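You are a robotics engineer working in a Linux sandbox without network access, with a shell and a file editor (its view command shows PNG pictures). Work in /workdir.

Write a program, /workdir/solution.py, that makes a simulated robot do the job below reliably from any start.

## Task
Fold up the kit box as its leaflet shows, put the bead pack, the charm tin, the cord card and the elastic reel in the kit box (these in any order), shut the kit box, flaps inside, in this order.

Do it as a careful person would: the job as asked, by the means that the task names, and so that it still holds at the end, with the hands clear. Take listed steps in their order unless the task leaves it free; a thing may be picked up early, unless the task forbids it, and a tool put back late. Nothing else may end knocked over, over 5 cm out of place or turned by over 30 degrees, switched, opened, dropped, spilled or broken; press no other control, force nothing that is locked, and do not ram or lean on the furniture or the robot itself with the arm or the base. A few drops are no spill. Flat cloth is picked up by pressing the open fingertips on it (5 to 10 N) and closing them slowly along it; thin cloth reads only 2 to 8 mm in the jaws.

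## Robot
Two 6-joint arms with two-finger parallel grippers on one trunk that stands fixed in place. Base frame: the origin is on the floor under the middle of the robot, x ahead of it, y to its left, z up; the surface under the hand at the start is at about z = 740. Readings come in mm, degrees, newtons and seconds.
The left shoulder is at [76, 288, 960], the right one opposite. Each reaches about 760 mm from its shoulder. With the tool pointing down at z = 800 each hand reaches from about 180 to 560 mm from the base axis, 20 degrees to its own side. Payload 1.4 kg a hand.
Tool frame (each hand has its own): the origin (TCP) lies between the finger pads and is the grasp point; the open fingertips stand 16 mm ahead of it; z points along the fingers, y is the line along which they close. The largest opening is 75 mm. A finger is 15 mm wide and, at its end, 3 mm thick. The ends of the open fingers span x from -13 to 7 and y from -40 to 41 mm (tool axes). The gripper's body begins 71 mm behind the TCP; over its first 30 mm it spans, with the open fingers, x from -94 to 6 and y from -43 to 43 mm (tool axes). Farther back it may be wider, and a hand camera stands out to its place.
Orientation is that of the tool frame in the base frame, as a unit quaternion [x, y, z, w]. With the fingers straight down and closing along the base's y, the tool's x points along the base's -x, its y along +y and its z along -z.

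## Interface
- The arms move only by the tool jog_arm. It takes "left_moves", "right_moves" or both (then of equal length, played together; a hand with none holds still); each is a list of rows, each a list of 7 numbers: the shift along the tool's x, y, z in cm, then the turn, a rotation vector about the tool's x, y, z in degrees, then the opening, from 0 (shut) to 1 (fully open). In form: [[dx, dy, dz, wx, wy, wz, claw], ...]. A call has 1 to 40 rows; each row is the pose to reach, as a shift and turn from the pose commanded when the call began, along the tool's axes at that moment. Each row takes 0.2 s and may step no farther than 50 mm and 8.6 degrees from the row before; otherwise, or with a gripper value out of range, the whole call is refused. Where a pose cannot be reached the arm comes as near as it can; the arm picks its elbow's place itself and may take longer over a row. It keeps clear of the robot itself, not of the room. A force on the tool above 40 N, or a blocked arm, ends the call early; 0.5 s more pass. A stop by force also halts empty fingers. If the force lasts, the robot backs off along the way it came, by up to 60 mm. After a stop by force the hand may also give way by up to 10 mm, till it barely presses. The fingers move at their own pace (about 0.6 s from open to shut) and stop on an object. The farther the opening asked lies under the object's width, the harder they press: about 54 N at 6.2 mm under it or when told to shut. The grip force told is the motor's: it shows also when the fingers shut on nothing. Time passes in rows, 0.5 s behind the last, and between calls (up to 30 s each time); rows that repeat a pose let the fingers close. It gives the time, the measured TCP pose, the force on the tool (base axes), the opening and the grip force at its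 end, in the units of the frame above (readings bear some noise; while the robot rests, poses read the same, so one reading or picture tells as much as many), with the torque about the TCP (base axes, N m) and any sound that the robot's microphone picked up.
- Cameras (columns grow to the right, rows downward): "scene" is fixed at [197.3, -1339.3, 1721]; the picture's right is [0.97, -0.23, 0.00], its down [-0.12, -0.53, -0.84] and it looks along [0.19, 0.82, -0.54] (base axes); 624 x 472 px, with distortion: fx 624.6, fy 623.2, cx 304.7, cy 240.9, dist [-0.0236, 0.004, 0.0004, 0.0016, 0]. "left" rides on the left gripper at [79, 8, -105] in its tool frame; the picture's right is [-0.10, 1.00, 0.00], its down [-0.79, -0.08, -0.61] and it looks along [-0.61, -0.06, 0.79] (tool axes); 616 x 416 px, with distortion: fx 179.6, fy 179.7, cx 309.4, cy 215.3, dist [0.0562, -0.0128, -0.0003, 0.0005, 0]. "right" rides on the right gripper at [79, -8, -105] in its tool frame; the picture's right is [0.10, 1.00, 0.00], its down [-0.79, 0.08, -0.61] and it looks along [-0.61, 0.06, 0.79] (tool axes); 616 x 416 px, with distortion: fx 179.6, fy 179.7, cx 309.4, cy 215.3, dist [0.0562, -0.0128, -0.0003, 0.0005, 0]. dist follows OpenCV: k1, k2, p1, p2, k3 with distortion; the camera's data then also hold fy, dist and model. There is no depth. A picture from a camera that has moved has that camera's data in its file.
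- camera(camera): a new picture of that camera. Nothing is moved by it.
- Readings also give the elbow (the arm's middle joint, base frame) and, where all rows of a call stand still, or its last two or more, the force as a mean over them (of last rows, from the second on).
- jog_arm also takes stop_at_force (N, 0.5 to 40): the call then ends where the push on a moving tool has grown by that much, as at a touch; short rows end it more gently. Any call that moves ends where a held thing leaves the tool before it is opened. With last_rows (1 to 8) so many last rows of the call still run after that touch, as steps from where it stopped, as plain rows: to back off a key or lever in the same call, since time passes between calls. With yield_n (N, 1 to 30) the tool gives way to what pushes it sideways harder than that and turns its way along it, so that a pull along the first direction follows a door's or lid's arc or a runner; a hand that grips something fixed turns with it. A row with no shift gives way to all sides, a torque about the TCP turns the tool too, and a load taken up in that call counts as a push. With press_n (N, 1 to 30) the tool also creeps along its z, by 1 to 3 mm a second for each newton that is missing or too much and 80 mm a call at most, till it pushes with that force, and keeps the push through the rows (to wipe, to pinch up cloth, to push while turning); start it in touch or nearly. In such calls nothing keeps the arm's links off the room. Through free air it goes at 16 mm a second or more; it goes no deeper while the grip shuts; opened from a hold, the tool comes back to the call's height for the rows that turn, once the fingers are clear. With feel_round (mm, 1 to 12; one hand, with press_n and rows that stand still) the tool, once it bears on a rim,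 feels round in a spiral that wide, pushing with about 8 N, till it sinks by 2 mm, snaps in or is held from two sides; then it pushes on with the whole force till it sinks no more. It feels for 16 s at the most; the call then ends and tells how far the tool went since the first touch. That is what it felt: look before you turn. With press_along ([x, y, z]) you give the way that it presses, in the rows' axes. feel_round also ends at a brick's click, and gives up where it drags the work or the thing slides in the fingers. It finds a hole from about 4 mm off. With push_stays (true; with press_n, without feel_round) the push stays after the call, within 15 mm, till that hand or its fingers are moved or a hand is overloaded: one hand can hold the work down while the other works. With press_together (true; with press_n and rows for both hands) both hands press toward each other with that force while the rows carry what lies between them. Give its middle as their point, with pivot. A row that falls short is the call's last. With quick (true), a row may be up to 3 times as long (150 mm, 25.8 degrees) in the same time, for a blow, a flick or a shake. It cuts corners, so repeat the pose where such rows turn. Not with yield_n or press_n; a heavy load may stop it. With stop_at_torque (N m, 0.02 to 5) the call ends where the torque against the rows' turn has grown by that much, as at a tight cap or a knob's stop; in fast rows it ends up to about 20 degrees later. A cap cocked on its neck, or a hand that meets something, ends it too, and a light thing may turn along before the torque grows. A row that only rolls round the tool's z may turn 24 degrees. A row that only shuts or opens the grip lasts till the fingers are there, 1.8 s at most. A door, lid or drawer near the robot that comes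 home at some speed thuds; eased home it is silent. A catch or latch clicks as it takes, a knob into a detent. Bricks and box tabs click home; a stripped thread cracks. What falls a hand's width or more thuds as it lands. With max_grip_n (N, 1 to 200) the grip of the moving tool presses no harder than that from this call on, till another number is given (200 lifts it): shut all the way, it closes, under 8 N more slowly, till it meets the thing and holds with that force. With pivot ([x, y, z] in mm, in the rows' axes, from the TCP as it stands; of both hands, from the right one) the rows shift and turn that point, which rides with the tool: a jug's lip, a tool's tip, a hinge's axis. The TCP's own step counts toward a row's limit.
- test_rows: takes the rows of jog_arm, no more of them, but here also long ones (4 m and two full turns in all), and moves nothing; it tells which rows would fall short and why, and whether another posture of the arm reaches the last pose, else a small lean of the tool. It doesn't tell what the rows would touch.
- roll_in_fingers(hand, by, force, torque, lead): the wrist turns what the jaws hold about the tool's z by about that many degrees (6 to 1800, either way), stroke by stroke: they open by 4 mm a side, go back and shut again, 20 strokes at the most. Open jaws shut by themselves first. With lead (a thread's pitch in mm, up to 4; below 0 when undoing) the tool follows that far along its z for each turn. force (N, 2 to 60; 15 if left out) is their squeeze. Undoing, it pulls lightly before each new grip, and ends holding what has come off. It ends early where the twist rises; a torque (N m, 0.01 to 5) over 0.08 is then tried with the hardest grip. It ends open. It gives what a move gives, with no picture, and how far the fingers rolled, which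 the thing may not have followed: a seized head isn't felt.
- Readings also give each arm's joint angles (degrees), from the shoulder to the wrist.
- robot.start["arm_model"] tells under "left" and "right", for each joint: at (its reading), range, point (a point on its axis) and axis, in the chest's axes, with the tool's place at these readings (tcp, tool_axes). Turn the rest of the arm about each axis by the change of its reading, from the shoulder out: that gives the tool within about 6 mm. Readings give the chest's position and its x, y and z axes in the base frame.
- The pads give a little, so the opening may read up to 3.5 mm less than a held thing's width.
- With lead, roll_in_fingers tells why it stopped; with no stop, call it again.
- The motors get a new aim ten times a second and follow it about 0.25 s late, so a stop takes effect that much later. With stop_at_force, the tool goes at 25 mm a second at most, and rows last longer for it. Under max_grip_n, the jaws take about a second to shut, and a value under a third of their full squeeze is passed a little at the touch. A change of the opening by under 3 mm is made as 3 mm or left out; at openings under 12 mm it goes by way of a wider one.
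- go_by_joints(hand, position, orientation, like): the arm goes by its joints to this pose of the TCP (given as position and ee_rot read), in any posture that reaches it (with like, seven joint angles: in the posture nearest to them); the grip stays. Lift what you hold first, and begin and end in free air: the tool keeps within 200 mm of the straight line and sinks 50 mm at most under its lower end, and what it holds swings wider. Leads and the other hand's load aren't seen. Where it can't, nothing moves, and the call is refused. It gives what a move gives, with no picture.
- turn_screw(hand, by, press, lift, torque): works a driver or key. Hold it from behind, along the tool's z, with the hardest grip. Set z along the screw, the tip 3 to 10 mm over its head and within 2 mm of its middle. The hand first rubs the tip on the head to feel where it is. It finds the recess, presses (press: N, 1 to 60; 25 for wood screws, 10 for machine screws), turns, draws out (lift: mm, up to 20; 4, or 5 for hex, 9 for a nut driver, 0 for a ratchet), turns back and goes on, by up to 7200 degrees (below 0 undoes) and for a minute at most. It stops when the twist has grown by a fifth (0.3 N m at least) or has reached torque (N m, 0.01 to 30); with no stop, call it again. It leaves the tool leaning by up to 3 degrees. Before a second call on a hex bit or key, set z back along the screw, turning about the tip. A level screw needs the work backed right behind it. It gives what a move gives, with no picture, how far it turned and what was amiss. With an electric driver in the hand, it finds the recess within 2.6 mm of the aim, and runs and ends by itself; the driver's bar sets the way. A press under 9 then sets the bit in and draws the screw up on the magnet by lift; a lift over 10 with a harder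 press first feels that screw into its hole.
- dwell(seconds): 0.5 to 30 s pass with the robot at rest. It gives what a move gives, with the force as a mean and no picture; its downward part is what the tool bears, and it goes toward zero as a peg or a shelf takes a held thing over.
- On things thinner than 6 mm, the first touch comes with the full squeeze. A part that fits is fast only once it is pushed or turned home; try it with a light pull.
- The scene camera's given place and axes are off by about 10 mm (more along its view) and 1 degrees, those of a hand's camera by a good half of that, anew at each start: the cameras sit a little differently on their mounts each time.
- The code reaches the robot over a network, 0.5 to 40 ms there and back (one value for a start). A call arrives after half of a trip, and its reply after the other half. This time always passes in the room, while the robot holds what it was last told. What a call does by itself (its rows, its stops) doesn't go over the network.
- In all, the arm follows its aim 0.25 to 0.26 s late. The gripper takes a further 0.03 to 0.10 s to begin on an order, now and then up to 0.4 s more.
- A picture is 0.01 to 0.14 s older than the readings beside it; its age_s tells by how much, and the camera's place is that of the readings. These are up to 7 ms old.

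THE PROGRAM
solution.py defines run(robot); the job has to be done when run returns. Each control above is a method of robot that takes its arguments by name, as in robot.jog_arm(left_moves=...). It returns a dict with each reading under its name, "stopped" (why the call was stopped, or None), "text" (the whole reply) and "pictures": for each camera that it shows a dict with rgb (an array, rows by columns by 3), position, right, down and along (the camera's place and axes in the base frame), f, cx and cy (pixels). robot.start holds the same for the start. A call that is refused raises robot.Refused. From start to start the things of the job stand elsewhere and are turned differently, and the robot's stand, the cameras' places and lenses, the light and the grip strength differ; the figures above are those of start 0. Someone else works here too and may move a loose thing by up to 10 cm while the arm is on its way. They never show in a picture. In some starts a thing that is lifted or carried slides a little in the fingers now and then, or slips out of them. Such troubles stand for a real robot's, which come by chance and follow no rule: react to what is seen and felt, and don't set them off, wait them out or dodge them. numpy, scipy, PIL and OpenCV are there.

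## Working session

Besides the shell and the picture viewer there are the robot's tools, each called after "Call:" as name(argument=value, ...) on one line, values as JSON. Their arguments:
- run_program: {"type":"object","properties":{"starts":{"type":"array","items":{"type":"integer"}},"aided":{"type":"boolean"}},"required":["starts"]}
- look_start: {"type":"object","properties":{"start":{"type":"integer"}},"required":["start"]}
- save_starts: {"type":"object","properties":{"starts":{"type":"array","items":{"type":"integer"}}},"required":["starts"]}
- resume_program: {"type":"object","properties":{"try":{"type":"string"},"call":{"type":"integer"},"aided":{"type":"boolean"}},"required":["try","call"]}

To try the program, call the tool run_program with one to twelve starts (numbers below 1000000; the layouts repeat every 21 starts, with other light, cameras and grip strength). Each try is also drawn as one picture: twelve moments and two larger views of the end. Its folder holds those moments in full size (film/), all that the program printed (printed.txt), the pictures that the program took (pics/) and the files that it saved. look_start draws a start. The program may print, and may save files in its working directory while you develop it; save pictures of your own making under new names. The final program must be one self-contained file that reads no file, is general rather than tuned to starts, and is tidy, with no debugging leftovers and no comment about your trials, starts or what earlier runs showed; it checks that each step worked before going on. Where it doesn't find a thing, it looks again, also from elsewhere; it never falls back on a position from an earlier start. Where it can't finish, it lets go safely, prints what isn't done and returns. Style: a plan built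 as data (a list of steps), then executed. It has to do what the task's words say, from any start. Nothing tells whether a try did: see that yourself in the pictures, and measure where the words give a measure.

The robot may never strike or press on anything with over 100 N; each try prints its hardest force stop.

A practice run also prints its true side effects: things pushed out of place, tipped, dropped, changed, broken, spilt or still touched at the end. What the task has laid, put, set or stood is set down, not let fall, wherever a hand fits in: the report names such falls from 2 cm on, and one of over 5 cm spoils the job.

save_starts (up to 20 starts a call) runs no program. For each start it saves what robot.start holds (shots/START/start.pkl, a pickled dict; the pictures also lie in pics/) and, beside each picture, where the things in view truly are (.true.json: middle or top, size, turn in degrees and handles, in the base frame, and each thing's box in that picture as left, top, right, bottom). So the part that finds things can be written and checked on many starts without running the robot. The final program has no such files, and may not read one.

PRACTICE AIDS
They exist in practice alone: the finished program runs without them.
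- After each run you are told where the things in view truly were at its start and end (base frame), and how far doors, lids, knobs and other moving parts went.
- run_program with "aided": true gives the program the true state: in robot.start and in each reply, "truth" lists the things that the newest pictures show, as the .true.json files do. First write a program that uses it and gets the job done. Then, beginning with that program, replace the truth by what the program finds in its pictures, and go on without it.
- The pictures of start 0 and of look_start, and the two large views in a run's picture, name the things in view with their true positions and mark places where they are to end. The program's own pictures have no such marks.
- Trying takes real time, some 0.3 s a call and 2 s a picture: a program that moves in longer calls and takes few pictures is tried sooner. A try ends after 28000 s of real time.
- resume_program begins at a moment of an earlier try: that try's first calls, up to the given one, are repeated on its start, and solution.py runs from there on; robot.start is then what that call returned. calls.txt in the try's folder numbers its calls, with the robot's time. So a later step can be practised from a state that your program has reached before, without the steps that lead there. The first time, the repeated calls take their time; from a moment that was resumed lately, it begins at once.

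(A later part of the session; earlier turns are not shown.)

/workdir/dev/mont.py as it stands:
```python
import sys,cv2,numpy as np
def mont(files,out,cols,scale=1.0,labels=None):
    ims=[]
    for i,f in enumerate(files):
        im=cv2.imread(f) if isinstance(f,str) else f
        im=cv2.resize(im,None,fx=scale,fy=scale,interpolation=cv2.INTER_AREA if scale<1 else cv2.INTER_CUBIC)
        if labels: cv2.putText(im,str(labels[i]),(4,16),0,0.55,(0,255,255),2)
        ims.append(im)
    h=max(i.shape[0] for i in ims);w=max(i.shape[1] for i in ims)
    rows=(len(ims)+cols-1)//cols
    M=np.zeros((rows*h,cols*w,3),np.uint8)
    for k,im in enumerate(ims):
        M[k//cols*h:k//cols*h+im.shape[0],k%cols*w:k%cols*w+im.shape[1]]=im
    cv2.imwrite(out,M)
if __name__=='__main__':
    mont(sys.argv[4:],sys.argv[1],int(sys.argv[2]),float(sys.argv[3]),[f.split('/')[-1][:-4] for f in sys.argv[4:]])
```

```bash
cd /workdir; ls dev; cat dev/lib1.py; cat dev/rig2.py; cat dev/rig3.py; cat dev/mk.py
```

```text
ba.py
body.py
body2.py
cal19.pkl
cal19b.pkl
e1.py
e10.py
e11.py
e12.py
e13.py
e14.py
e15.py
e16.py
e17.py
e18.py
e2.py
e3.py
e4.py
e5.py
e6.py
e7.py
e8.py
e9.py
flat.py
kin.py
last.sh
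lay.py
lib0.py
lib1.py
mk.py
mont.py
rect.py
rig2.py
rig3.py
t.py
template.png
import numpy as np, cv2, time, pickle
from scipy.spatial.transform import Rotation as Rot
np.set_printoptions(precision=1,suppress=True,linewidth=200)
def unit(v):
    v=np.asarray(v,float); return v/np.linalg.norm(v)
def rv(axis,deg): return Rot.from_rotvec(unit(axis)*np.radians(deg)).as_matrix()
def pose(R,p):
    T=np.eye(4);T[:3,:3]=R;T[:3,3]=p;return T
def inv(T): return pose(T[:3,:3].T,-T[:3,:3].T@T[:3,3])
def frame(z,x):
    z=unit(z);x=np.asarray(x,float);x=unit(x-z*(x@z));return np.column_stack([x,np.cross(z,x),z])
def rotvec(R): return np.degrees(Rot.from_matrix(R).as_rotvec())
def between(A,B,s): return pose(A[:3,:3]@Rot.from_rotvec(np.radians(rotvec(A[:3,:3].T@B[:3,:3]))*s).as_matrix(),A[:3,3]*(1-s)+B[:3,3]*s)
def read(r,h): return pose(Rot.from_quat(r[h+'_ee_rot']).as_matrix(),r[h+'_position'])
class Rig:
    def __init__(s,robot):
        s.robot=robot;s.r=robot.start;s.cmd={h:read(s.r,h) for h in('left','right')};s.claw={h:s.r[h+'_finger_gap']/75 for h in s.cmd}
        s.claw={h:min(1,c) for h,c in s.claw.items()}
    def at(s,h): return read(s.r,h)
    def go(s,mm=30,deg=7,hold=0,claw={},opt={},**goals):
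        n=1
        for h,T in goals.items():
            D=inv(s.cmd[h])@T
            n=max(n,int(np.ceil(max(np.linalg.norm(D[:3,3])/mm,np.linalg.norm(rotvec(D[:3,:3]))/deg))))
        P={h:[between(s.cmd[h],T,min(1,(i+1)/n)) for i in range(n+hold)] for h,T in goals.items()}
        s.claw.update(claw)
        return s.play(P,opt)
    def play(s,P,opt={}):
        n=len(next(iter(P.values())))
        for a in range(0,n,40):
            kw={}
            for h,L in P.items():
                I=inv(s.cmd[h]);rows=[]
                for T in L[a:a+40]:
                    D=I@T;rows.append([*map(float,D[:3,3]/10),*map(float,rotvec(D[:3,:3])),float(s.claw[h])])
                kw[h+'_moves']=rows;s.cmd[h]=L[a:a+40][-1]
            s.r=s.robot.jog_arm(**kw,**opt)
            if s.r['stopped']: print('STOPPED',s.r['stopped']);break
        return s.r
    def show(s,h):
        T=s.at(h);C=s.cmd[h]
        print(h,'t',s.r['clock'],'pos',T[:3,3],'err',T[:3,3]-C[:3,3],'rot err',rotvec(T[:3,:3]@C[:3,:3].T),'F',s.r[h+'_wrist_force'],'q',s.r[h+'_joint angles'])
BASE={'left':np.array([60.,300.,960.]),'right':np.array([60.,-300.,960.])}
SIGN={'left':-1.,'right':1.}
L0,L1,L2,BEND,L3,TOOLX,TOOLZ=20.,264.,252.2,13.76,74.,44.,166.3
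LIM=np.array([[-148,173],[-88,118],[2,175],[-88,88],[2,178],[-118,118]],float)
def Rx(a): c,s=np.cos(np.radians(a)),np.sin(np.radians(a));return np.array([[1,0,0],[0,c,-s],[0,s,c]])
def Ry(a): c,s=np.cos(np.radians(a)),np.sin(np.radians(a));return np.array([[c,0,s],[0,1,0],[-s,0,c]])
def Rz(a): c,s=np.cos(np.radians(a)),np.sin(np.radians(a));return np.array([[c,-s,0],[s,c,0],[0,0,1]])
def chain(h,q):
    s=SIGN[h];R=Rz(s*q[0]);p2=BASE[h]+R[:,0]*L0
    p3=p2+(R@Ry(q[1]))[:,2]*L1;p4=p3+(R@Ry(q[1]+q[2]-BEND))[:,2]*L2
    R4=R@Ry(q[1]+q[2]+q[3]);w=p4+R4[:,2]*L3
    R5=R4@Rx(s*(q[4]-90));R6=R5@Rz(s*q[5])
    T=pose(R6,w+R6@[TOOLX,0,TOOLZ])
    return T,np.array([BASE[h],p2,p3,p4,w,w]),np.array([[0,0,s],R[:,1],R[:,1],R[:,1],s*R4[:,0],s*R5[:,2]])
def fk(h,q): return chain(h,q)[0]
def ik(h,T):
    s=SIGN[h];w=T[:3,3]-T[:3,:3]@[TOOLX,0,TOOLZ]-BASE[h]
    hd=np.degrees(np.arctan2(w[1],w[0]));M=Rz(-hd)@T[:3,:3];z=M[:,2]
    yaw=-np.degrees(np.arcsin(np.clip(z[1],-1,1)));pit=np.degrees(np.arctan2(z[0],z[2]))%360
    N=(Ry(pit)@Rx(yaw)).T@M;roll=np.degrees(np.arctan2(N[1,0],N[0,0]))
    r=np.hypot(w[0],w[1])-L0-L3*np.sin(np.radians(pit));u=w[2]-L3*np.cos(np.radians(pit));d=np.hypot(r,u)
    c=(d*d-L1*L1-L2*L2)/(2*L1*L2)
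    e=np.degrees(np.arccos(c)) if abs(c)<=1 else -(d-L1-L2)
    q2=np.degrees(np.arctan2(r,u)-np.arctan2(L2*np.sin(np.radians(max(e,0))),L1+L2*np.cos(np.radians(max(e,0)))))
    q3=e+BEND
    return np.array([s*hd,q2,q3,pit-q2-q3,90+s*yaw,s*roll])
def slack(h,T):
    q=ik(h,T);m=np.minimum(q-LIM[:,0],LIM[:,1]-q);m[2]=min(m[2],q[2]-BEND-12);return m.min()
def joints(r,h): return np.delete(r[h+'_joint angles'],2)
CAL={'left':([-0.2,-0.3,1.6,0.9,1.7,1.0],[11.1,-4.9,1.7]),'right':([1.0,0.6,-0.5,5.2,1.4,2.3],[23.8,-4.9,-2.5])}
BAND=np.array([.22,.8,.55,.4,.5,.35]);KP=np.array([80,80,80,40,10,10.])
HANDS=('left','right')
def hand(tip,z,x,y=0,xo=0):
    R=frame(z,x);return pose(R,np.asarray(tip,float)-R@[xo,y,15.5])
class Rig2:
    def __init__(s,robot):
        s.robot=robot;s.r=robot.start;s.cmd={h:read(s.r,h) for h in HANDS};s.claw={h:min(1,s.r[h+'_finger_gap']/75) for h in HANDS}
        s.B=pose(Rz(-93),[462,67,740]);s.aim={h:s.true(h) for h in HANDS};s.lean={h:np.zeros(6) for h in HANDS};s.F={h:np.zeros(3) for h in HANDS};s.ang={};s.off={h:np.zeros(6) for h in HANDS}
        s.see()
    def see(s):
        for t in s.r.get('truth',[]):
            if 'now' in t: s.ang[t['name'][8:]]=t['now']
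            if t['name']=='kit box': s.box=t
    def q(s,h): return ik(h,read(s.r,h))
    def true(s,h):
        T=fk(h,s.q(h)+CAL[h][0]);T[:3,3]+=CAL[h][1];return T
    def toq(s,h,T):
        T=T.copy();T[:3,3]-=CAL[h][1];return ik(h,T)-CAL[h][0]
    def ff(s,h,q,F):
        T,P,A=chain(h,q);tip=(T@[0,0,15,1])[:3];return np.degrees((np.cross((tip-P)/1000,F)*A).sum(1)/KP)
    def go(s,mm=30,deg=6,claw={},F={},opt={},hold=0,**goals):
        """goals: box-frame poses or lists; F: force the hand exerts, box frame"""
        goals={h:[s.B@T for T in (G if isinstance(G,list) else [G])] for h,G in goals.items()};m=max(map(len,goals.values()))
        goals={h:[s.aim[h]]+G+G[-1:]*(m-len(G)) for h,G in goals.items()};P={h:[] for h in goals}
        for k in range(m):
            n=1
            for h,G in goals.items():
                D=inv(G[k])@G[k+1];n=max(n,int(np.ceil(max(np.linalg.norm(D[:3,3])/mm,np.linalg.norm(rotvec(D[:3,:3]))/deg))))
            for h,G in goals.items(): P[h]+=[between(G[k],G[k+1],(i+1)/n) for i in range(n)]
        Q={}
        for h in P:
            P[h]+=P[h][-1:]*hold;prev=s.toq(h,s.aim[h]);Q[h]=[];F1=s.B[:3,:3]@F.get(h,np.zeros(3))
            for i,T in enumerate(P[h]):
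                q=s.toq(h,T);sl=np.minimum(q-LIM[:,0],LIM[:,1]-q);sl[2]=q[2]-BEND-8
                if sl.min()<0: raise Exception(f'unreachable {h} {q}')
                s.lean[h]=np.clip(s.lean[h]+(q-prev)/.25,-1,1);prev=q;w=min(1,(i+1)/2)
                Q[h].append(q+s.lean[h]*BAND+s.ff(h,q,F1*w+s.F[h]*(1-w)))
            s.aim[h]=P[h][-1];s.F[h]=F1
        s.claw.update(claw);return s.play(Q,opt)
    def play(s,Q,opt={}):
        s.qc=getattr(s,'qc',{});P={h:[fk(h,q) for q in L] for h,L in Q.items()};prev=dict(s.cmd);R={h:[] for h in P}
        for i in range(len(next(iter(P.values())))):
            n=1
            for h in P:
                D=inv(prev[h])@P[h][i];n=max(n,int(np.ceil(max(np.linalg.norm(D[:3,3])/48,np.linalg.norm(rotvec(D[:3,:3]))/8.4))))
            for h in P: R[h]+=[between(prev[h],P[h][i],(k+1)/n) for k in range(n)];prev[h]=P[h][i];s.qc[h]=Q[h][-1]
        for a in range(0,len(R[h]),40):
            kw={}
            for h,L in R.items():
                I=inv(s.cmd[h]);kw[h+'_moves']=[[*map(float,(I@T)[:3,3]/10),*map(float,rotvec((I@T)[:3,:3])),float(s.claw[h])] for T in L[a:a+40]];s.cmd[h]=L[a:a+40][-1]
            s.r=s.robot.jog_arm(**kw,**opt);s.see()
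            extra=[l for l in s.r['text'].split('\n') if not l.startswith(('left_','right_','chest','clock','left joints','right joints'))]
            if extra: print('  !!',extra)
            if s.r['stopped'] or any('short' in l for l in extra):
                for h in R: s.cmd[h]=read(s.r,h);s.aim[h]=s.true(h);s.F[h]=np.zeros(3)
                break
        return s.r
    def settle(s,*hs,n=2):
        for _ in range(n):
            Q={}
            for h in hs:
                t=s.toq(h,s.aim[h]);e=t-s.q(h);d=s.qc[h]-s.q(h);same=(e*d>0)&(abs(d)>BAND*.5)
                Q[h]=[np.where(abs(e)<.08,s.qc[h],np.where(same,s.qc[h]+e,t+np.sign(e)*BAND*.9))]
            s.play(Q)
    def show(s,tag,*hs):
        o=f'{tag} t{s.r["clock"]:.0f}'
        for h in hs:
            T=inv(s.B)@s.true(h);A=inv(s.B)@s.aim[h];tp=lambda T:(T@[0,0,15.5,1])[:3]
            o+=f' {h[0]} tip {tp(T)} e {tp(T)-tp(A)} F {s.B[:3,:3].T@s.r[h+"_wrist_force"]} g {s.r[h+"_finger_gap"]:.0f}'
        ab=lambda k:''.join(w[0] for w in k.split())
        b=s.box;print(o,'|',' '.join(f'{ab(k)}={v:.0f}' for k,v in s.ang.items() if abs(v)>.9),'|',(inv(s.B)@[*b['centre'],1])[:3],b['yaw'],b['tilt'] or '')
    def pic(s,*cs):
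        for c in cs: r=s.robot.camera(camera=c);k=s.r;s.r=r;s.see();s.r=k
def lean(deg,az):
    "tool z pointing down, the hand leaning toward azimuth az (box frame)"
    return Rz(az)@[-np.sin(np.radians(deg)),0,-np.cos(np.radians(deg))]
X=[0,-1,0]
def tipof(T): return (T@[0,0,15.5,1])[:3]
class Rig3(Rig2):
    def tip(s,h): return tipof(inv(s.B)@s.true(h))
    def force(s,h):
        "force the hand exerts, from the joints' deflection (box frame)"
        q=s.q(h);T,P,A=chain(h,q);J=np.cross(A,(tipof(T)-P)/1000);tau=np.radians(s.qc[h]-q-s.lean[h]*BAND)*KP
        W=1/(np.radians(BAND)*KP)
        return s.B[:3,:3].T@np.linalg.lstsq(J*W[:,None],tau*W,rcond=None)[0]
    def rebox(s):
        b=s.box;s.B=pose(Rz(b['yaw']),[*b['centre'][:2],740])
    def hold(s,h,x,y,F=18,l=35,az=None):
        az=(180 if h=='left' else 0) if az is None else az
        H=lambda z:hand([x,y,z],lean(l,az),X)
        s.go(**{h:[H(70),H(10)]},claw={h:0});s.go(**{h:H(2)},F={h:[0,0,-F]},mm=5)
    def up(s,h,z=90):
        T=inv(s.B)@s.true(h);s.aim[h]=s.true(h);T[2,3]+=z-tipof(T)[2];s.go(**{h:T})
    def arc(s,h,o,u,w,R,r,a0,a1,f0,fmax,step=18,tag='',pad=3):
        "push a panel about the hinge through o; u its direction at 0, w at 90 degrees"
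        o,u,w=map(np.array,(o,u,w));d=lambda a:u*np.cos(np.radians(a))+w*np.sin(np.radians(a));a=a0;f=f0;stall=0
        for i in range(20):
            b=min(a+step,a1);n=d(b+90)
            s.go(**{h:hand(o+r*d(b)-pad*n,R[:,2],R[:,0])},F={h:f*n},mm=7)
            p=s.tip(h)+pad*n-o;c=np.degrees(np.arctan2(p@w,p@u));c=c+360 if c<-90 else c
            fe=s.force(h)@d(c+90)
            print(f'{tag} aim{b:.0f} got{c:.0f} r{np.hypot(p@w,p@u):.0f} f{f:.1f} fe{fe:.1f}',s.angs())
            stall=stall+1 if c<a+4 and f>=fmax else 0
            f=np.clip(f+(b-c)*np.pi/180*r*.25+.4,0,fmax);a=c
            if a>a1-3 or stall: break
        return a
    def __init__(s,robot):
        super().__init__(robot);s.log={};s.qc={h:s.q(h) for h in HANDS}
        if STATE: s.__dict__.update(pickle.loads(STATE));s.see()
    def play(s,Q,opt={}):
        r=super().play(Q,opt)
        s.log[r['clock']]=pickle.dumps({k:v for k,v in s.__dict__.items() if k not in('robot','r','log')});pickle.dump(s.log,open('state.pkl','wb'));return r
    def mark(s,tag): s.show('== '+tag)
    def wait(s,t):
        s.r=s.robot.dwell(seconds=t);s.see()
    def angs(s): return ' '.join(f"{''.join(w[0] for w in k.split())}={v:.0f}" for k,v in s.ang.items() if abs(v)>.9)
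def about(p,R): return pose(np.eye(3),p)@pose(R,[0,0,0])@pose(np.eye(3),-np.array(p))
cs=lambda a:(np.cos(np.radians(a)),np.sin(np.radians(a)))
"mk.py exp.py [run-number call]: build an experiment, with the rig's state at that call of an earlier run"
import sys,glob,pickle
src=''.join(open(f'/workdir/dev/{f}').read() for f in('lib1.py','rig2.py','rig3.py',sys.argv[1]))
st=None
if len(sys.argv)>2:
    d=glob.glob(f'/workdir/runs/{int(sys.argv[2]):03d}_*')[0]
    t=float([l for l in open(d+'/calls.txt') if l.split()[0]==sys.argv[3]][0].split()[1])
    S=pickle.load(open(d+'/state.pkl','rb'));k=min(S,key=lambda c:abs(c-t));print('state at',k,'for',t,d);st=S[k]
open('/workdir/solution.py','w').write(src+f'\nSTATE={st!r}\n')
```

```bash
cd /workdir; cat dev/e13.py dev/e16.py dev/e17.py dev/e18.py; cat dev/last.sh; ls runs; ls shots/19 shots/19/pics
```

```text
def run(robot):
    g=Rig3(robot)
    g.go(right=hand([150,-30,120],lean(20,0),X),left=hand([-20,0,60],lean(10,230),X),claw=dict(right=0,left=1))
    P=lambda x,y,z,a=0:hand([x,y,z],lean(0,0),Rz(a)@X)
    g.go(left=P(-20,0,10));g.go(left=P(-20,0,2),F=dict(left=[0,0,-12]),mm=5)
    g.go(left=P(-44,-40,2,8),F=dict(left=[-4,-7,-12]),mm=5,hold=2)
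    g.go(left=P(-44,-40,2,8),F=dict(left=[0,0,-3]));g.up('left',50);g.show('up','left');g.rebox()
    h,s,N='left',-1,8
    def Lh(r,z,phi): 
        T=hand([s*r,0,z],lean(phi,0),X);T[:3,3]+=T[:3,1]*np.sign(T[0,1])*s*2;return T
    g.go(left=[Lh(155,50,0),Lh(150,8,0)],claw=dict(left=0));g.hold('right',45,0,20)
    g.go(**{h:Lh(148,0,0)},F={h:[0,0,-3]},mm=5)
    g.go(**{h:Lh(140,0,0)},F={h:[-3*s,0,-3]},mm=3)
    g.go(**{h:Lh(140,0,0)},F={h:[-N*s,0,-3]},mm=3)
    for a in(10,20,30):
        c,n=np.cos(np.radians(a)),np.sin(np.radians(a));p=min(a/5,4)
        g.go(**{h:Lh(96.5+43*c,43*n,a*.9)},F={h:[-s*(N*c+p*n),0,p*c-N*n]},mm=4,deg=5);g.show(f'up{a}',h)
    g.go(**{h:[Lh(152,20,20),Lh(152,4,-35)]})
    R=frame(lean(35,180),X)
    g.go(left=hand([-131,0,2],R[:,2],X),mm=6)
    g.arc('left',[-96.5,0,1],[-1,0,0],[0,0,1],R,31,10,143,3,7,step=25,tag='L')
    g.up('left',70);g.mark('left up')
    g.up('right',80)
    g.go(right=[hand([165,0,80],lean(35,0),X),hand([160,0,8],lean(35,0),X)])
    def pinch(a,z=25,roll=10):
        M=pose(np.eye(3),[-96.5,0,1])@pose(Ry(-a),[0,0,0]);return M@hand([0,0,z],[0,0,-1],X)
    g.go(left=pinch(10,70),claw=dict(left=.5));g.go(left=pinch(10,18));g.go(left=pinch(10,18),claw=dict(left=0),hold=4);g.show('pinched','left')
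    for a in(20,30,40):
        g.go(left=pinch(a,18));g.show(f'tilt{a}','left')
    g.pic('right')
    g.go(right=hand([125,0,3],lean(35,0),X),mm=10);g.show('under','right')
    g.go(left=pinch(15,18));g.show('down','left','right')
    g.go(left=pinch(15,18),claw=dict(left=.5),hold=2);g.go(left=pinch(15,80));g.show('off','right');g.rebox()
    g.hold('left',-35,0,20,l=30);g.show('held','right')
    g.arc('right',[96.5,0,1],[1,0,0],[0,0,1],frame(lean(35,0),X),31,10,143,3,7,step=25,tag='R')
    g.wait(5);g.show('waited')
    g.up('right',70);g.mark('right up');g.pic('left','right')
def about(p,R): return pose(np.eye(3),p)@pose(R,[0,0,0])@pose(np.eye(3),-np.array(p))
def run(robot):
    g=Rig3(robot)
    R=frame(lean(35,180),X)
    g.arc('left',[-96.5,0,1],[-1,0,0],[0,0,1],R,31,140,150,12,12,step=20,tag='L');g.wait(10);g.show('waited')
    g.up('left',70);g.mark('left up')
    g.up('right',50)
    g.hold('right',112,0,15,l=40)
    def pinch(a,z=22):
        p=(about([96.5,0,1],Ry(a))@[-96.5,0,1,1])[:3]
        return pose(Ry(-12+a*.5),p)@hand([0,10,z],[0,0,-1],X)
    g.go(left=pinch(0,70),claw=dict(left=.5));g.go(left=pinch(0));g.go(left=pinch(0),claw=dict(left=0),hold=4);g.show('pinched','left')
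    for a in(15,30,40):
        g.go(left=pinch(a));g.show(f'tilt{a}','left')
    g.pic('right')
    g.go(left=[pinch(a) for a in(30,20,14)]);g.show('down','left','right')
    g.up('right',40);g.go(left=pinch(0));g.show('down','left')
    g.go(left=pinch(0),claw=dict(left=.5),hold=2);g.go(left=pinch(0,80));g.show('off','right')
    g.hold('left',-30,0,20,l=30);g.show('held','right');g.rebox()
    R=frame(lean(35,0),X)
    g.go(right=[hand([160,0,40],R[:,2],X),hand([155,0,4],R[:,2],X)]);g.go(right=hand([131,0,2],R[:,2],X),mm=6)
    g.arc('right',[96.5,0,1],[1,0,0],[0,0,1],R,31,10,143,3,7,step=25,tag='R')
    g.arc('right',[96.5,0,1],[1,0,0],[0,0,1],R,31,140,160,17,17,step=20,tag='R')
    g.up('right',70);g.mark('right up');g.pic('left','right')
def run(robot):
    g=Rig3(robot)
    R=frame(lean(35,0),X)
    g.go(right=[hand([130,0,70],R[:,2],X),hand([118,0,30],R[:,2],X)])
    g.arc('right',[96.5,0,1],[1,0,0],[0,0,1],R,33,70,143,2,7,step=13,tag='R')
    g.arc('right',[96.5,0,1],[1,0,0],[0,0,1],R,31,140,162,16,20,step=10,tag='R')
    g.go(right=[hand([85,0,35],R[:,2],X),hand([110,0,45],R[:,2],X),hand([120,0,80],R[:,2],X)]);g.mark('right up')
    for h,o,s in[('right','left',1),('left','right',-1)]:
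        if s<0: g.hold(o,30,0,12,l=32)
        R=frame(lean(25,0 if s>0 else 180),[s,0,0])
        for e,top in((-1,150),(1,170)):
            c,n=cs(g.ang[h+' side']);O=np.array([s*(96.5+28*c),e*61,1+28*n]);u=np.array([0,e,0]);w=np.array([-s*n,0,c])
            P=lambda a,r=40,dz=0:hand(O+r*(u*cs(a)[0]+w*cs(a)[1])+[0,0,dz],R[:,2],R[:,0])
            g.go(**{h:[P(-50,42,50),P(-50,42)]})
            for a in(30,70,110,top):
                g.go(**{h:[P(b) for b in np.linspace(a-30,a,4)]},mm=10,F={h:1.2*(w*cs(a)[0]-u*cs(a)[1])});g.show(f'ear{a}',h)
            g.go(**{h:[P(top-20),P(top-45),P(top-75),P(top-75,40,50)]},mm=15);g.mark('ear')
        if s>0: g.up(o,80)
    g.pic('left','right')
def run(robot):
    g=Rig3(robot)
    for h,o,s in[('right','left',1),('left','right',-1)]:
        if s<0: g.hold(o,25,-15,12,l=30);g.rebox()
        for e,top in((-1,170),(1,170)):
            R=frame(lean(30,0 if s>0 else 180),[-s*.7,-.7,0] if e<0 else X)
            c,n=cs(g.ang[h+' side']);u=np.array([0,e,0]);w=np.array([-s,0,0])
            def P(a,r=40,dz=0):
                z=np.interp(a,[25,90],[10,32]);O=np.array([s*(96.5+z*c),e*61,z+dz])
                return hand(O+r*(u*cs(a)[0]+w*cs(a)[1]),R[:,2],R[:,0])
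            g.go(**{h:[P(-45,45,60),P(-45,45)]})
            for a0,a in((-20,25),(25,50),(50,80),(80,120),(120,top)):
                g.go(**{h:[P(b) for b in np.linspace(a0,a,5)[1:]]},mm=10,F={h:1.2*(w*cs(a)[0]-u*cs(a)[1])});g.show(f'ear{a}',h)
            g.go(**{h:[P(top-20),P(top-45),P(top-75),P(top-75,40,50)]},mm=15);g.mark('ear')
        if s>0: g.up(o,80)
    g.pic('left','right')
#!/bin/bash
# montage of the pictures of the newest run: last.sh cols scale [first [count]]
d=$(ls -d /workdir/runs/* | tail -1); python3 /workdir/dev/mont.py /workdir/v/a.png ${1:-3} ${2:-0.8} $(ls $d/pics/*.png | tail -n +$((4+${3:-0})) | head -${4:-12})
002_start1
003_start2
004_start19
005_start19
006_start19
007_start19
008_start19
009_start19
010_start19
011_start19
012_start19
013_start19
014_start19
015_start19
016_start19
017_start19
018_start19
019_start19
020_start19
021_start19
022_start19
shots/19:
pics
start.pkl

shots/19/pics:
000_left.json
000_left.png
000_left.true.json
000_right.json
000_right.png
000_right.true.json
000_scene.json
000_scene.png
000_scene.true.json
```

View /workdir/start0/pics/000_scene.png

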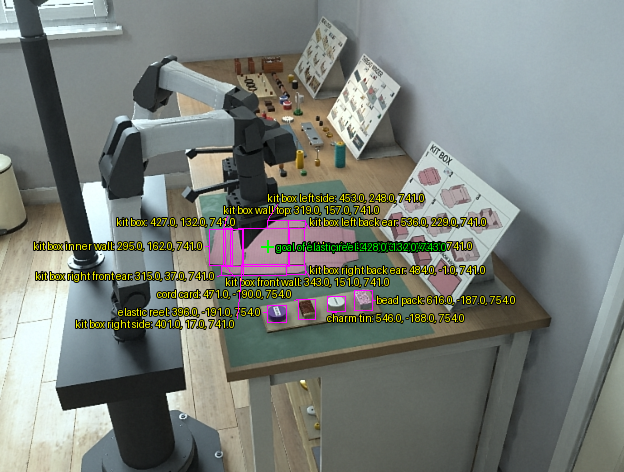

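```bash
cd /workdir; ls runs/022_start19 runs/022_start19/pics runs/022_start19/film; cat runs/022_start19/printed.txt | head -80; cat shots/19/pics/000_left.true.json | head -c 5000
```

```text
runs/022_start19:
calls.txt
film
film.png
pics
printed.txt
solution.py
state.pkl

runs/022_start19/film:
00_73s.png
01_79s.png
02_85s.png
03_90s.png
04_97s.png
05_102s.png
06_102s.png
07_109s.png
08_115s.png
09_122s.png
10_130s.png
11_136s.png

runs/022_start19/pics:
123_left.json
123_left.png
124_right.json
124_right.png
ear25 t89 r tip [ 82.5 -98.3   9. ] e [ 1.1 -1.  -1. ] F [ 3.9 -4.4  1.6] g 0 | rfe=26 lfe=-9 rs=80 ls=78 rbe=-9 lbe=-9 | [0. 0. 1.] -89.0 
ear50 t90 r tip [ 73.8 -91.3  13.9] e [ 4.7 -4.6 -4.6] F [ 2.8 -3.4  0.5] g 0 | rfe=41 lfe=-9 rs=80 ls=78 rbe=-9 lbe=-9 | [0. 0. 1.] -89.0 
ear80 t92 r tip [ 73.5 -83.4  18.5] e [ 11.5 -15.5 -10.1] F [ 0.1 -3.8 -0.3] g 0 | rfe=48 lfe=-9 rs=92 ls=78 rbe=-9 lbe=-9 | [0. 0. 1.] -89.0 
ear120 t93 r tip [ 84.2 -73.4  19.4] e [ 16.7 -32.4 -12.6] F [ 3.3 -9.2  1.7] g 0 | rfe=46 lfe=-9 rs=93 ls=78 rbe=-9 lbe=-9 | [0. 0. 1.] -89.0 
ear170 t95 r tip [105.8 -34.3  23.1] e [ 10.7 -12.7  -8.9] F [ 1.7 -4.3 -0.8] g 0 | rfe=23 lfe=-9 rs=90 ls=78 rbe=-9 lbe=-9 | [0.1 3.  1. ] -88.0 
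== ear t97 | rfe=23 lfe=-9 rs=80 ls=78 rbe=-9 lbe=-9 | [-1.  1.  1.] -89.0 
ear25 t101 r tip [ 85.5 108.1  21.6] e [ 4.3 10.8 11.6] F [ 5.8 -9.9  2.6] g 0 | rfe=23 lfe=-9 rs=80 ls=78 rbe=-2 lbe=-9 rlw=1 | [-1.  1.  1.] -89.0 
ear50 t102 r tip [72.1 89.3 14.7] e [ 3.1  2.5 -3.8] F [-4.  15.3 -2.8] g 0 | rfe=23 lfe=-9 rs=81 ls=78 rbe=57 lbe=-9 rlw=1 | [-1.  1.  1.] -89.0 
ear80 t104 r tip [64.2 73.3 23.6] e [ 2.3  5.4 -5. ] F [-2.7 11.2 -1.1] g 0 | rfe=23 lfe=-9 rs=79 ls=78 rbe=96 lbe=-9 rlw=1 | [-1.  1.  1.] -89.0 
ear120 t105 r tip [69.9 47.6 30. ] e [ 2.7  6.6 -2. ] F [-2.3  9.2 -1.6] g 0 | rfe=23 lfe=-9 rs=78 ls=78 rbe=147 lbe=-9 rlw=1 | [-1.  1.  1.] -89.0 
ear170 t106 r tip [97.2 24.4 29.5] e [ 2.3  2.7 -2.5] F [-1.3  2.4 -1. ] g 0 | rfe=23 lfe=-9 rs=64 ls=78 rbe=172 lbe=-9 rlw=1 | [-1.  1.  1.] -89.0 
== ear t109 | rfe=23 lfe=-9 rs=65 ls=78 rbe=88 lbe=-9 rlw=1 | [-1.  1.  1.] -89.0 
ear25 t117 l tip [-79.4 -96.5  13.8] e [2.2 0.8 3.8] F [-1.2 -5.   1.4] g 0 | rfe=23 lfe=35 rs=66 ls=81 rbe=87 lbe=-9 rlw=1 | [-0.  0.  1.] -89.0 
ear50 t118 l tip [-71.2 -93.4  19.1] e [-1.5 -6.7  0.7] F [-0.9 -3.6 -1.8] g 0 | rfe=23 lfe=46 rs=66 ls=87 rbe=87 lbe=-9 rlw=1 | [-0.  0.  1.] -89.0 
ear80 t120 l tip [-69.3 -88.7  23.1] e [ -6.3 -20.7  -5.6] F [-4.2 -9.4 -0.5] g 0 | rfe=23 lfe=48 rs=66 ls=93 rbe=86 lbe=-9 rlw=1 | [0. 2. 1.] -90.0 
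ear120 t121 l tip [-77.2 -63.9  25.8] e [ -8.7 -22.9  -6.2] F [-2.  -9.5  1.9] g 0 | rfe=23 lfe=53 rs=66 ls=92 rbe=86 lbe=-9 rlw=1 | [ 5.2 11.9  1. ] -95.0 
ear170 t122 l tip [-103.1  -35.    28.2] e [ -6.9 -13.4  -3.8] F [ 0.6 -5.1  0.5] g 0 | rfe=23 lfe=32 rs=66 ls=90 rbe=86 lbe=-9 rlw=1 | [ 6.3 14.9  1. ] -97.0 
== ear t124 | rfe=23 lfe=26 rs=66 ls=86 rbe=86 lbe=-9 rlw=1 | [ 6.2 13.9  1. ] -96.0 
ear25 t128 l tip [-83.2  97.   10.1] e [-2.8 -0.2  0.1] F [-3.   9.7 -1.2] g 0 | rfe=23 lfe=26 rs=66 ls=88 rbe=86 lbe=-6 rlw=1 | [ 6.2 13.9  1. ] -96.0 
ear50 t130 l tip [-81.4  94.2  11.2] e [-14.1   7.5  -7.2] F [-4.4 14.3 -3.1] g 0 | rfe=23 lfe=26 rs=66 ls=95 rbe=86 lbe=-6 rlw=1 | [ 6.2 13.9  1. ] -97.0 
ear80 t131 l tip [-81.9  81.4  19.4] e [-22.5  13.4  -9.2] F [-4.2  9.8 -2.5] g 0 | rfe=23 lfe=26 rs=66 ls=95 rbe=86 lbe=-6 rlw=1 | [ 6.2 13.9  1. ] -96.0 
ear120 t132 l tip [-85.8  56.1  25.1] e [-21.4  15.1  -6.9] F [-3.1  8.4 -1. ] g 0 | rfe=23 lfe=25 rs=66 ls=95 rbe=86 lbe=-6 rlw=1 | [ 6.2 12.9  1. ] -96.0 
ear170 t134 l tip [-97.6  22.5  27.6] e [-5.6  0.9 -4.4] F [ 0.6  6.6 -2.9] g 0 | rfe=23 lfe=25 rs=66 ls=86 rbe=86 lbe=-6 rlw=1 | [ 6.2 12.9  1. ] -96.0 
== ear t136 | rfe=23 lfe=25 rs=66 ls=86 rbe=86 lbe=-6 rlw=1 | [ 7.2 13.9  1. ] -97.0 
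{"time_s": 0.0, "things": [{"name": "kit box", "centre": [462.0, 67.0, 741.0], "size": [193.0, 128.0, 3.0], "yaw": -93.0, "tilt": 0, "foot_top_z": [740.0, 743.0], "box": [270, 186, 354, 231]}, {"name": "bead pack", "centre": [333.0, -183.0, 754.0], "size": [58.0, 30.0, 17.0], "yaw": -81.0, "tilt": 0, "foot_top_z": [746.0, 763.0], "box": [167, 162, 205, 185]}, {"name": "kit box inside", "top": [464.0, 67.0, 743.0], "size": [166.0, 91.0], "yaw": -93.0}, {"name": "charm tin", "centre": [402.0, -173.0, 754.0], "size": [43.0, 43.0, 17.0], "yaw": -81.0, "tilt": 0, "foot_top_z": [746.0, 763.0], "box": [195, 192, 219, 212]}, {"name": "cord card", "centre": [476.0, -162.0, 754.0], "size": [62.0, 32.0, 17.0], "yaw": -81.0, "tilt": 0, "foot_top_z": [746.0, 763.0], "box": [209, 218, 238, 233]}, {"name": "elastic reel", "centre": [550.0, -151.0, 754.0], "size": [46.0, 46.0, 16.0], "yaw": -81.0, "tilt": 0, "foot_top_z": [746.0, 762.0]}, {"name": "beige goods board", "centre": [442.0, -167.0, 743.0], "size": [100.0, 290.0, 6.0], "yaw": -81.0, "tilt": 0, "foot_top_z": [740.0, 746.0], "box": [154, 149, 244, 242]}, {"name": "kit box inner wall", "centre": [327.0, 74.0, 741.0], "handles": [[314.0, 75.0, 741.0]], "moves": "turns", "axis": [0.06, 1.0, 0.0], "pivot": [348.0, 73.0, 741.0], "now": 0.0, "shut_open": [90.0, 0.0], "box": [267, 144, 357, 169]}, {"name": "kit box wall top", "centre": [351.0, 73.0, 741.0], "moves": "turns", "axis": [0.06, 1.0, 0.0], "pivot": [355.0, 73.0, 741.0], "now": -0.0, "shut_open": [90.0, 0.0], "box": [269, 166, 355, 172]}, {"name": "kit box front wall", "centre": [376.0, 72.0, 741.0], "moves": "turns", "axis": [0.06, 1.0, 0.0], "pivot": [398.0, 70.0, 741.0], "now": -0.0, "shut_open": [90.0, 0.0], "box": [267, 168, 357, 190]}, {"name": "kit box right front ear",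 "centre": [367.0, -46.0, 741.0], "handles": [[347.0, -41.0, 741.0]], "moves": "turns", "axis": [0.06, 1.0, 0.0], "pivot": [394.0, -48.0, 741.0], "now": -0.0, "shut_open": [90.0, 0.0], "box": [250, 168, 270, 192]}, {"name": "kit box left front ear", "centre": [381.0, 190.0, 741.0], "handles": [[360.0, 182.0, 741.0]], "moves": "turns", "axis": [0.06, 1.0, 0.0], "pivot": [408.0, 189.0, 741.0], "now": -0.0, "shut_open": [90.0, 0.0], "box": [355, 163, 374, 187]}, {"name": "kit box right side", "centre": [455.0, -51.0, 741.0], "moves": "turns", "axis": [-1.0, 0.06, 0.0], "pivot": [456.0, -30.0, 741.0], "now": 0.0, "shut_open": [90.0, 0.0], "box": [252, 191, 278, 231]}, {"name": "kit box left side", "centre": [469.0, 185.0, 741.0], "moves": "turns", "axis": [1.0, -0.06, 0.0], "pivot": [468.0, 163.0, 741.0], "now": 0.0, "shut_open": [90.0, 0.0], "box": [348, 185, 372, 226]}, {"name": "kit box right back ear", "centre": [540.0, -56.0, 741.0], "handles": [[558.0, -53.0, 741.0]], "moves": "turns", "axis": [-0.06, -1.0, 0.0], "pivot": [516.0, -55.0, 741.0], "now": 0.0, "shut_open": [90.0, 0.0], "box": [265, 230, 280, 243]}, {"name": "kit box back wall", "centre": [548.0, 62.0, 741.0], "moves": "turns", "axis": [-0.06, -1.0, 0.0], "pivot": [526.0, 63.0, 741.0], "now": -0.0, "shut_open": [90.0, 0.0], "box": [278, 227, 348, 242]}]}
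```

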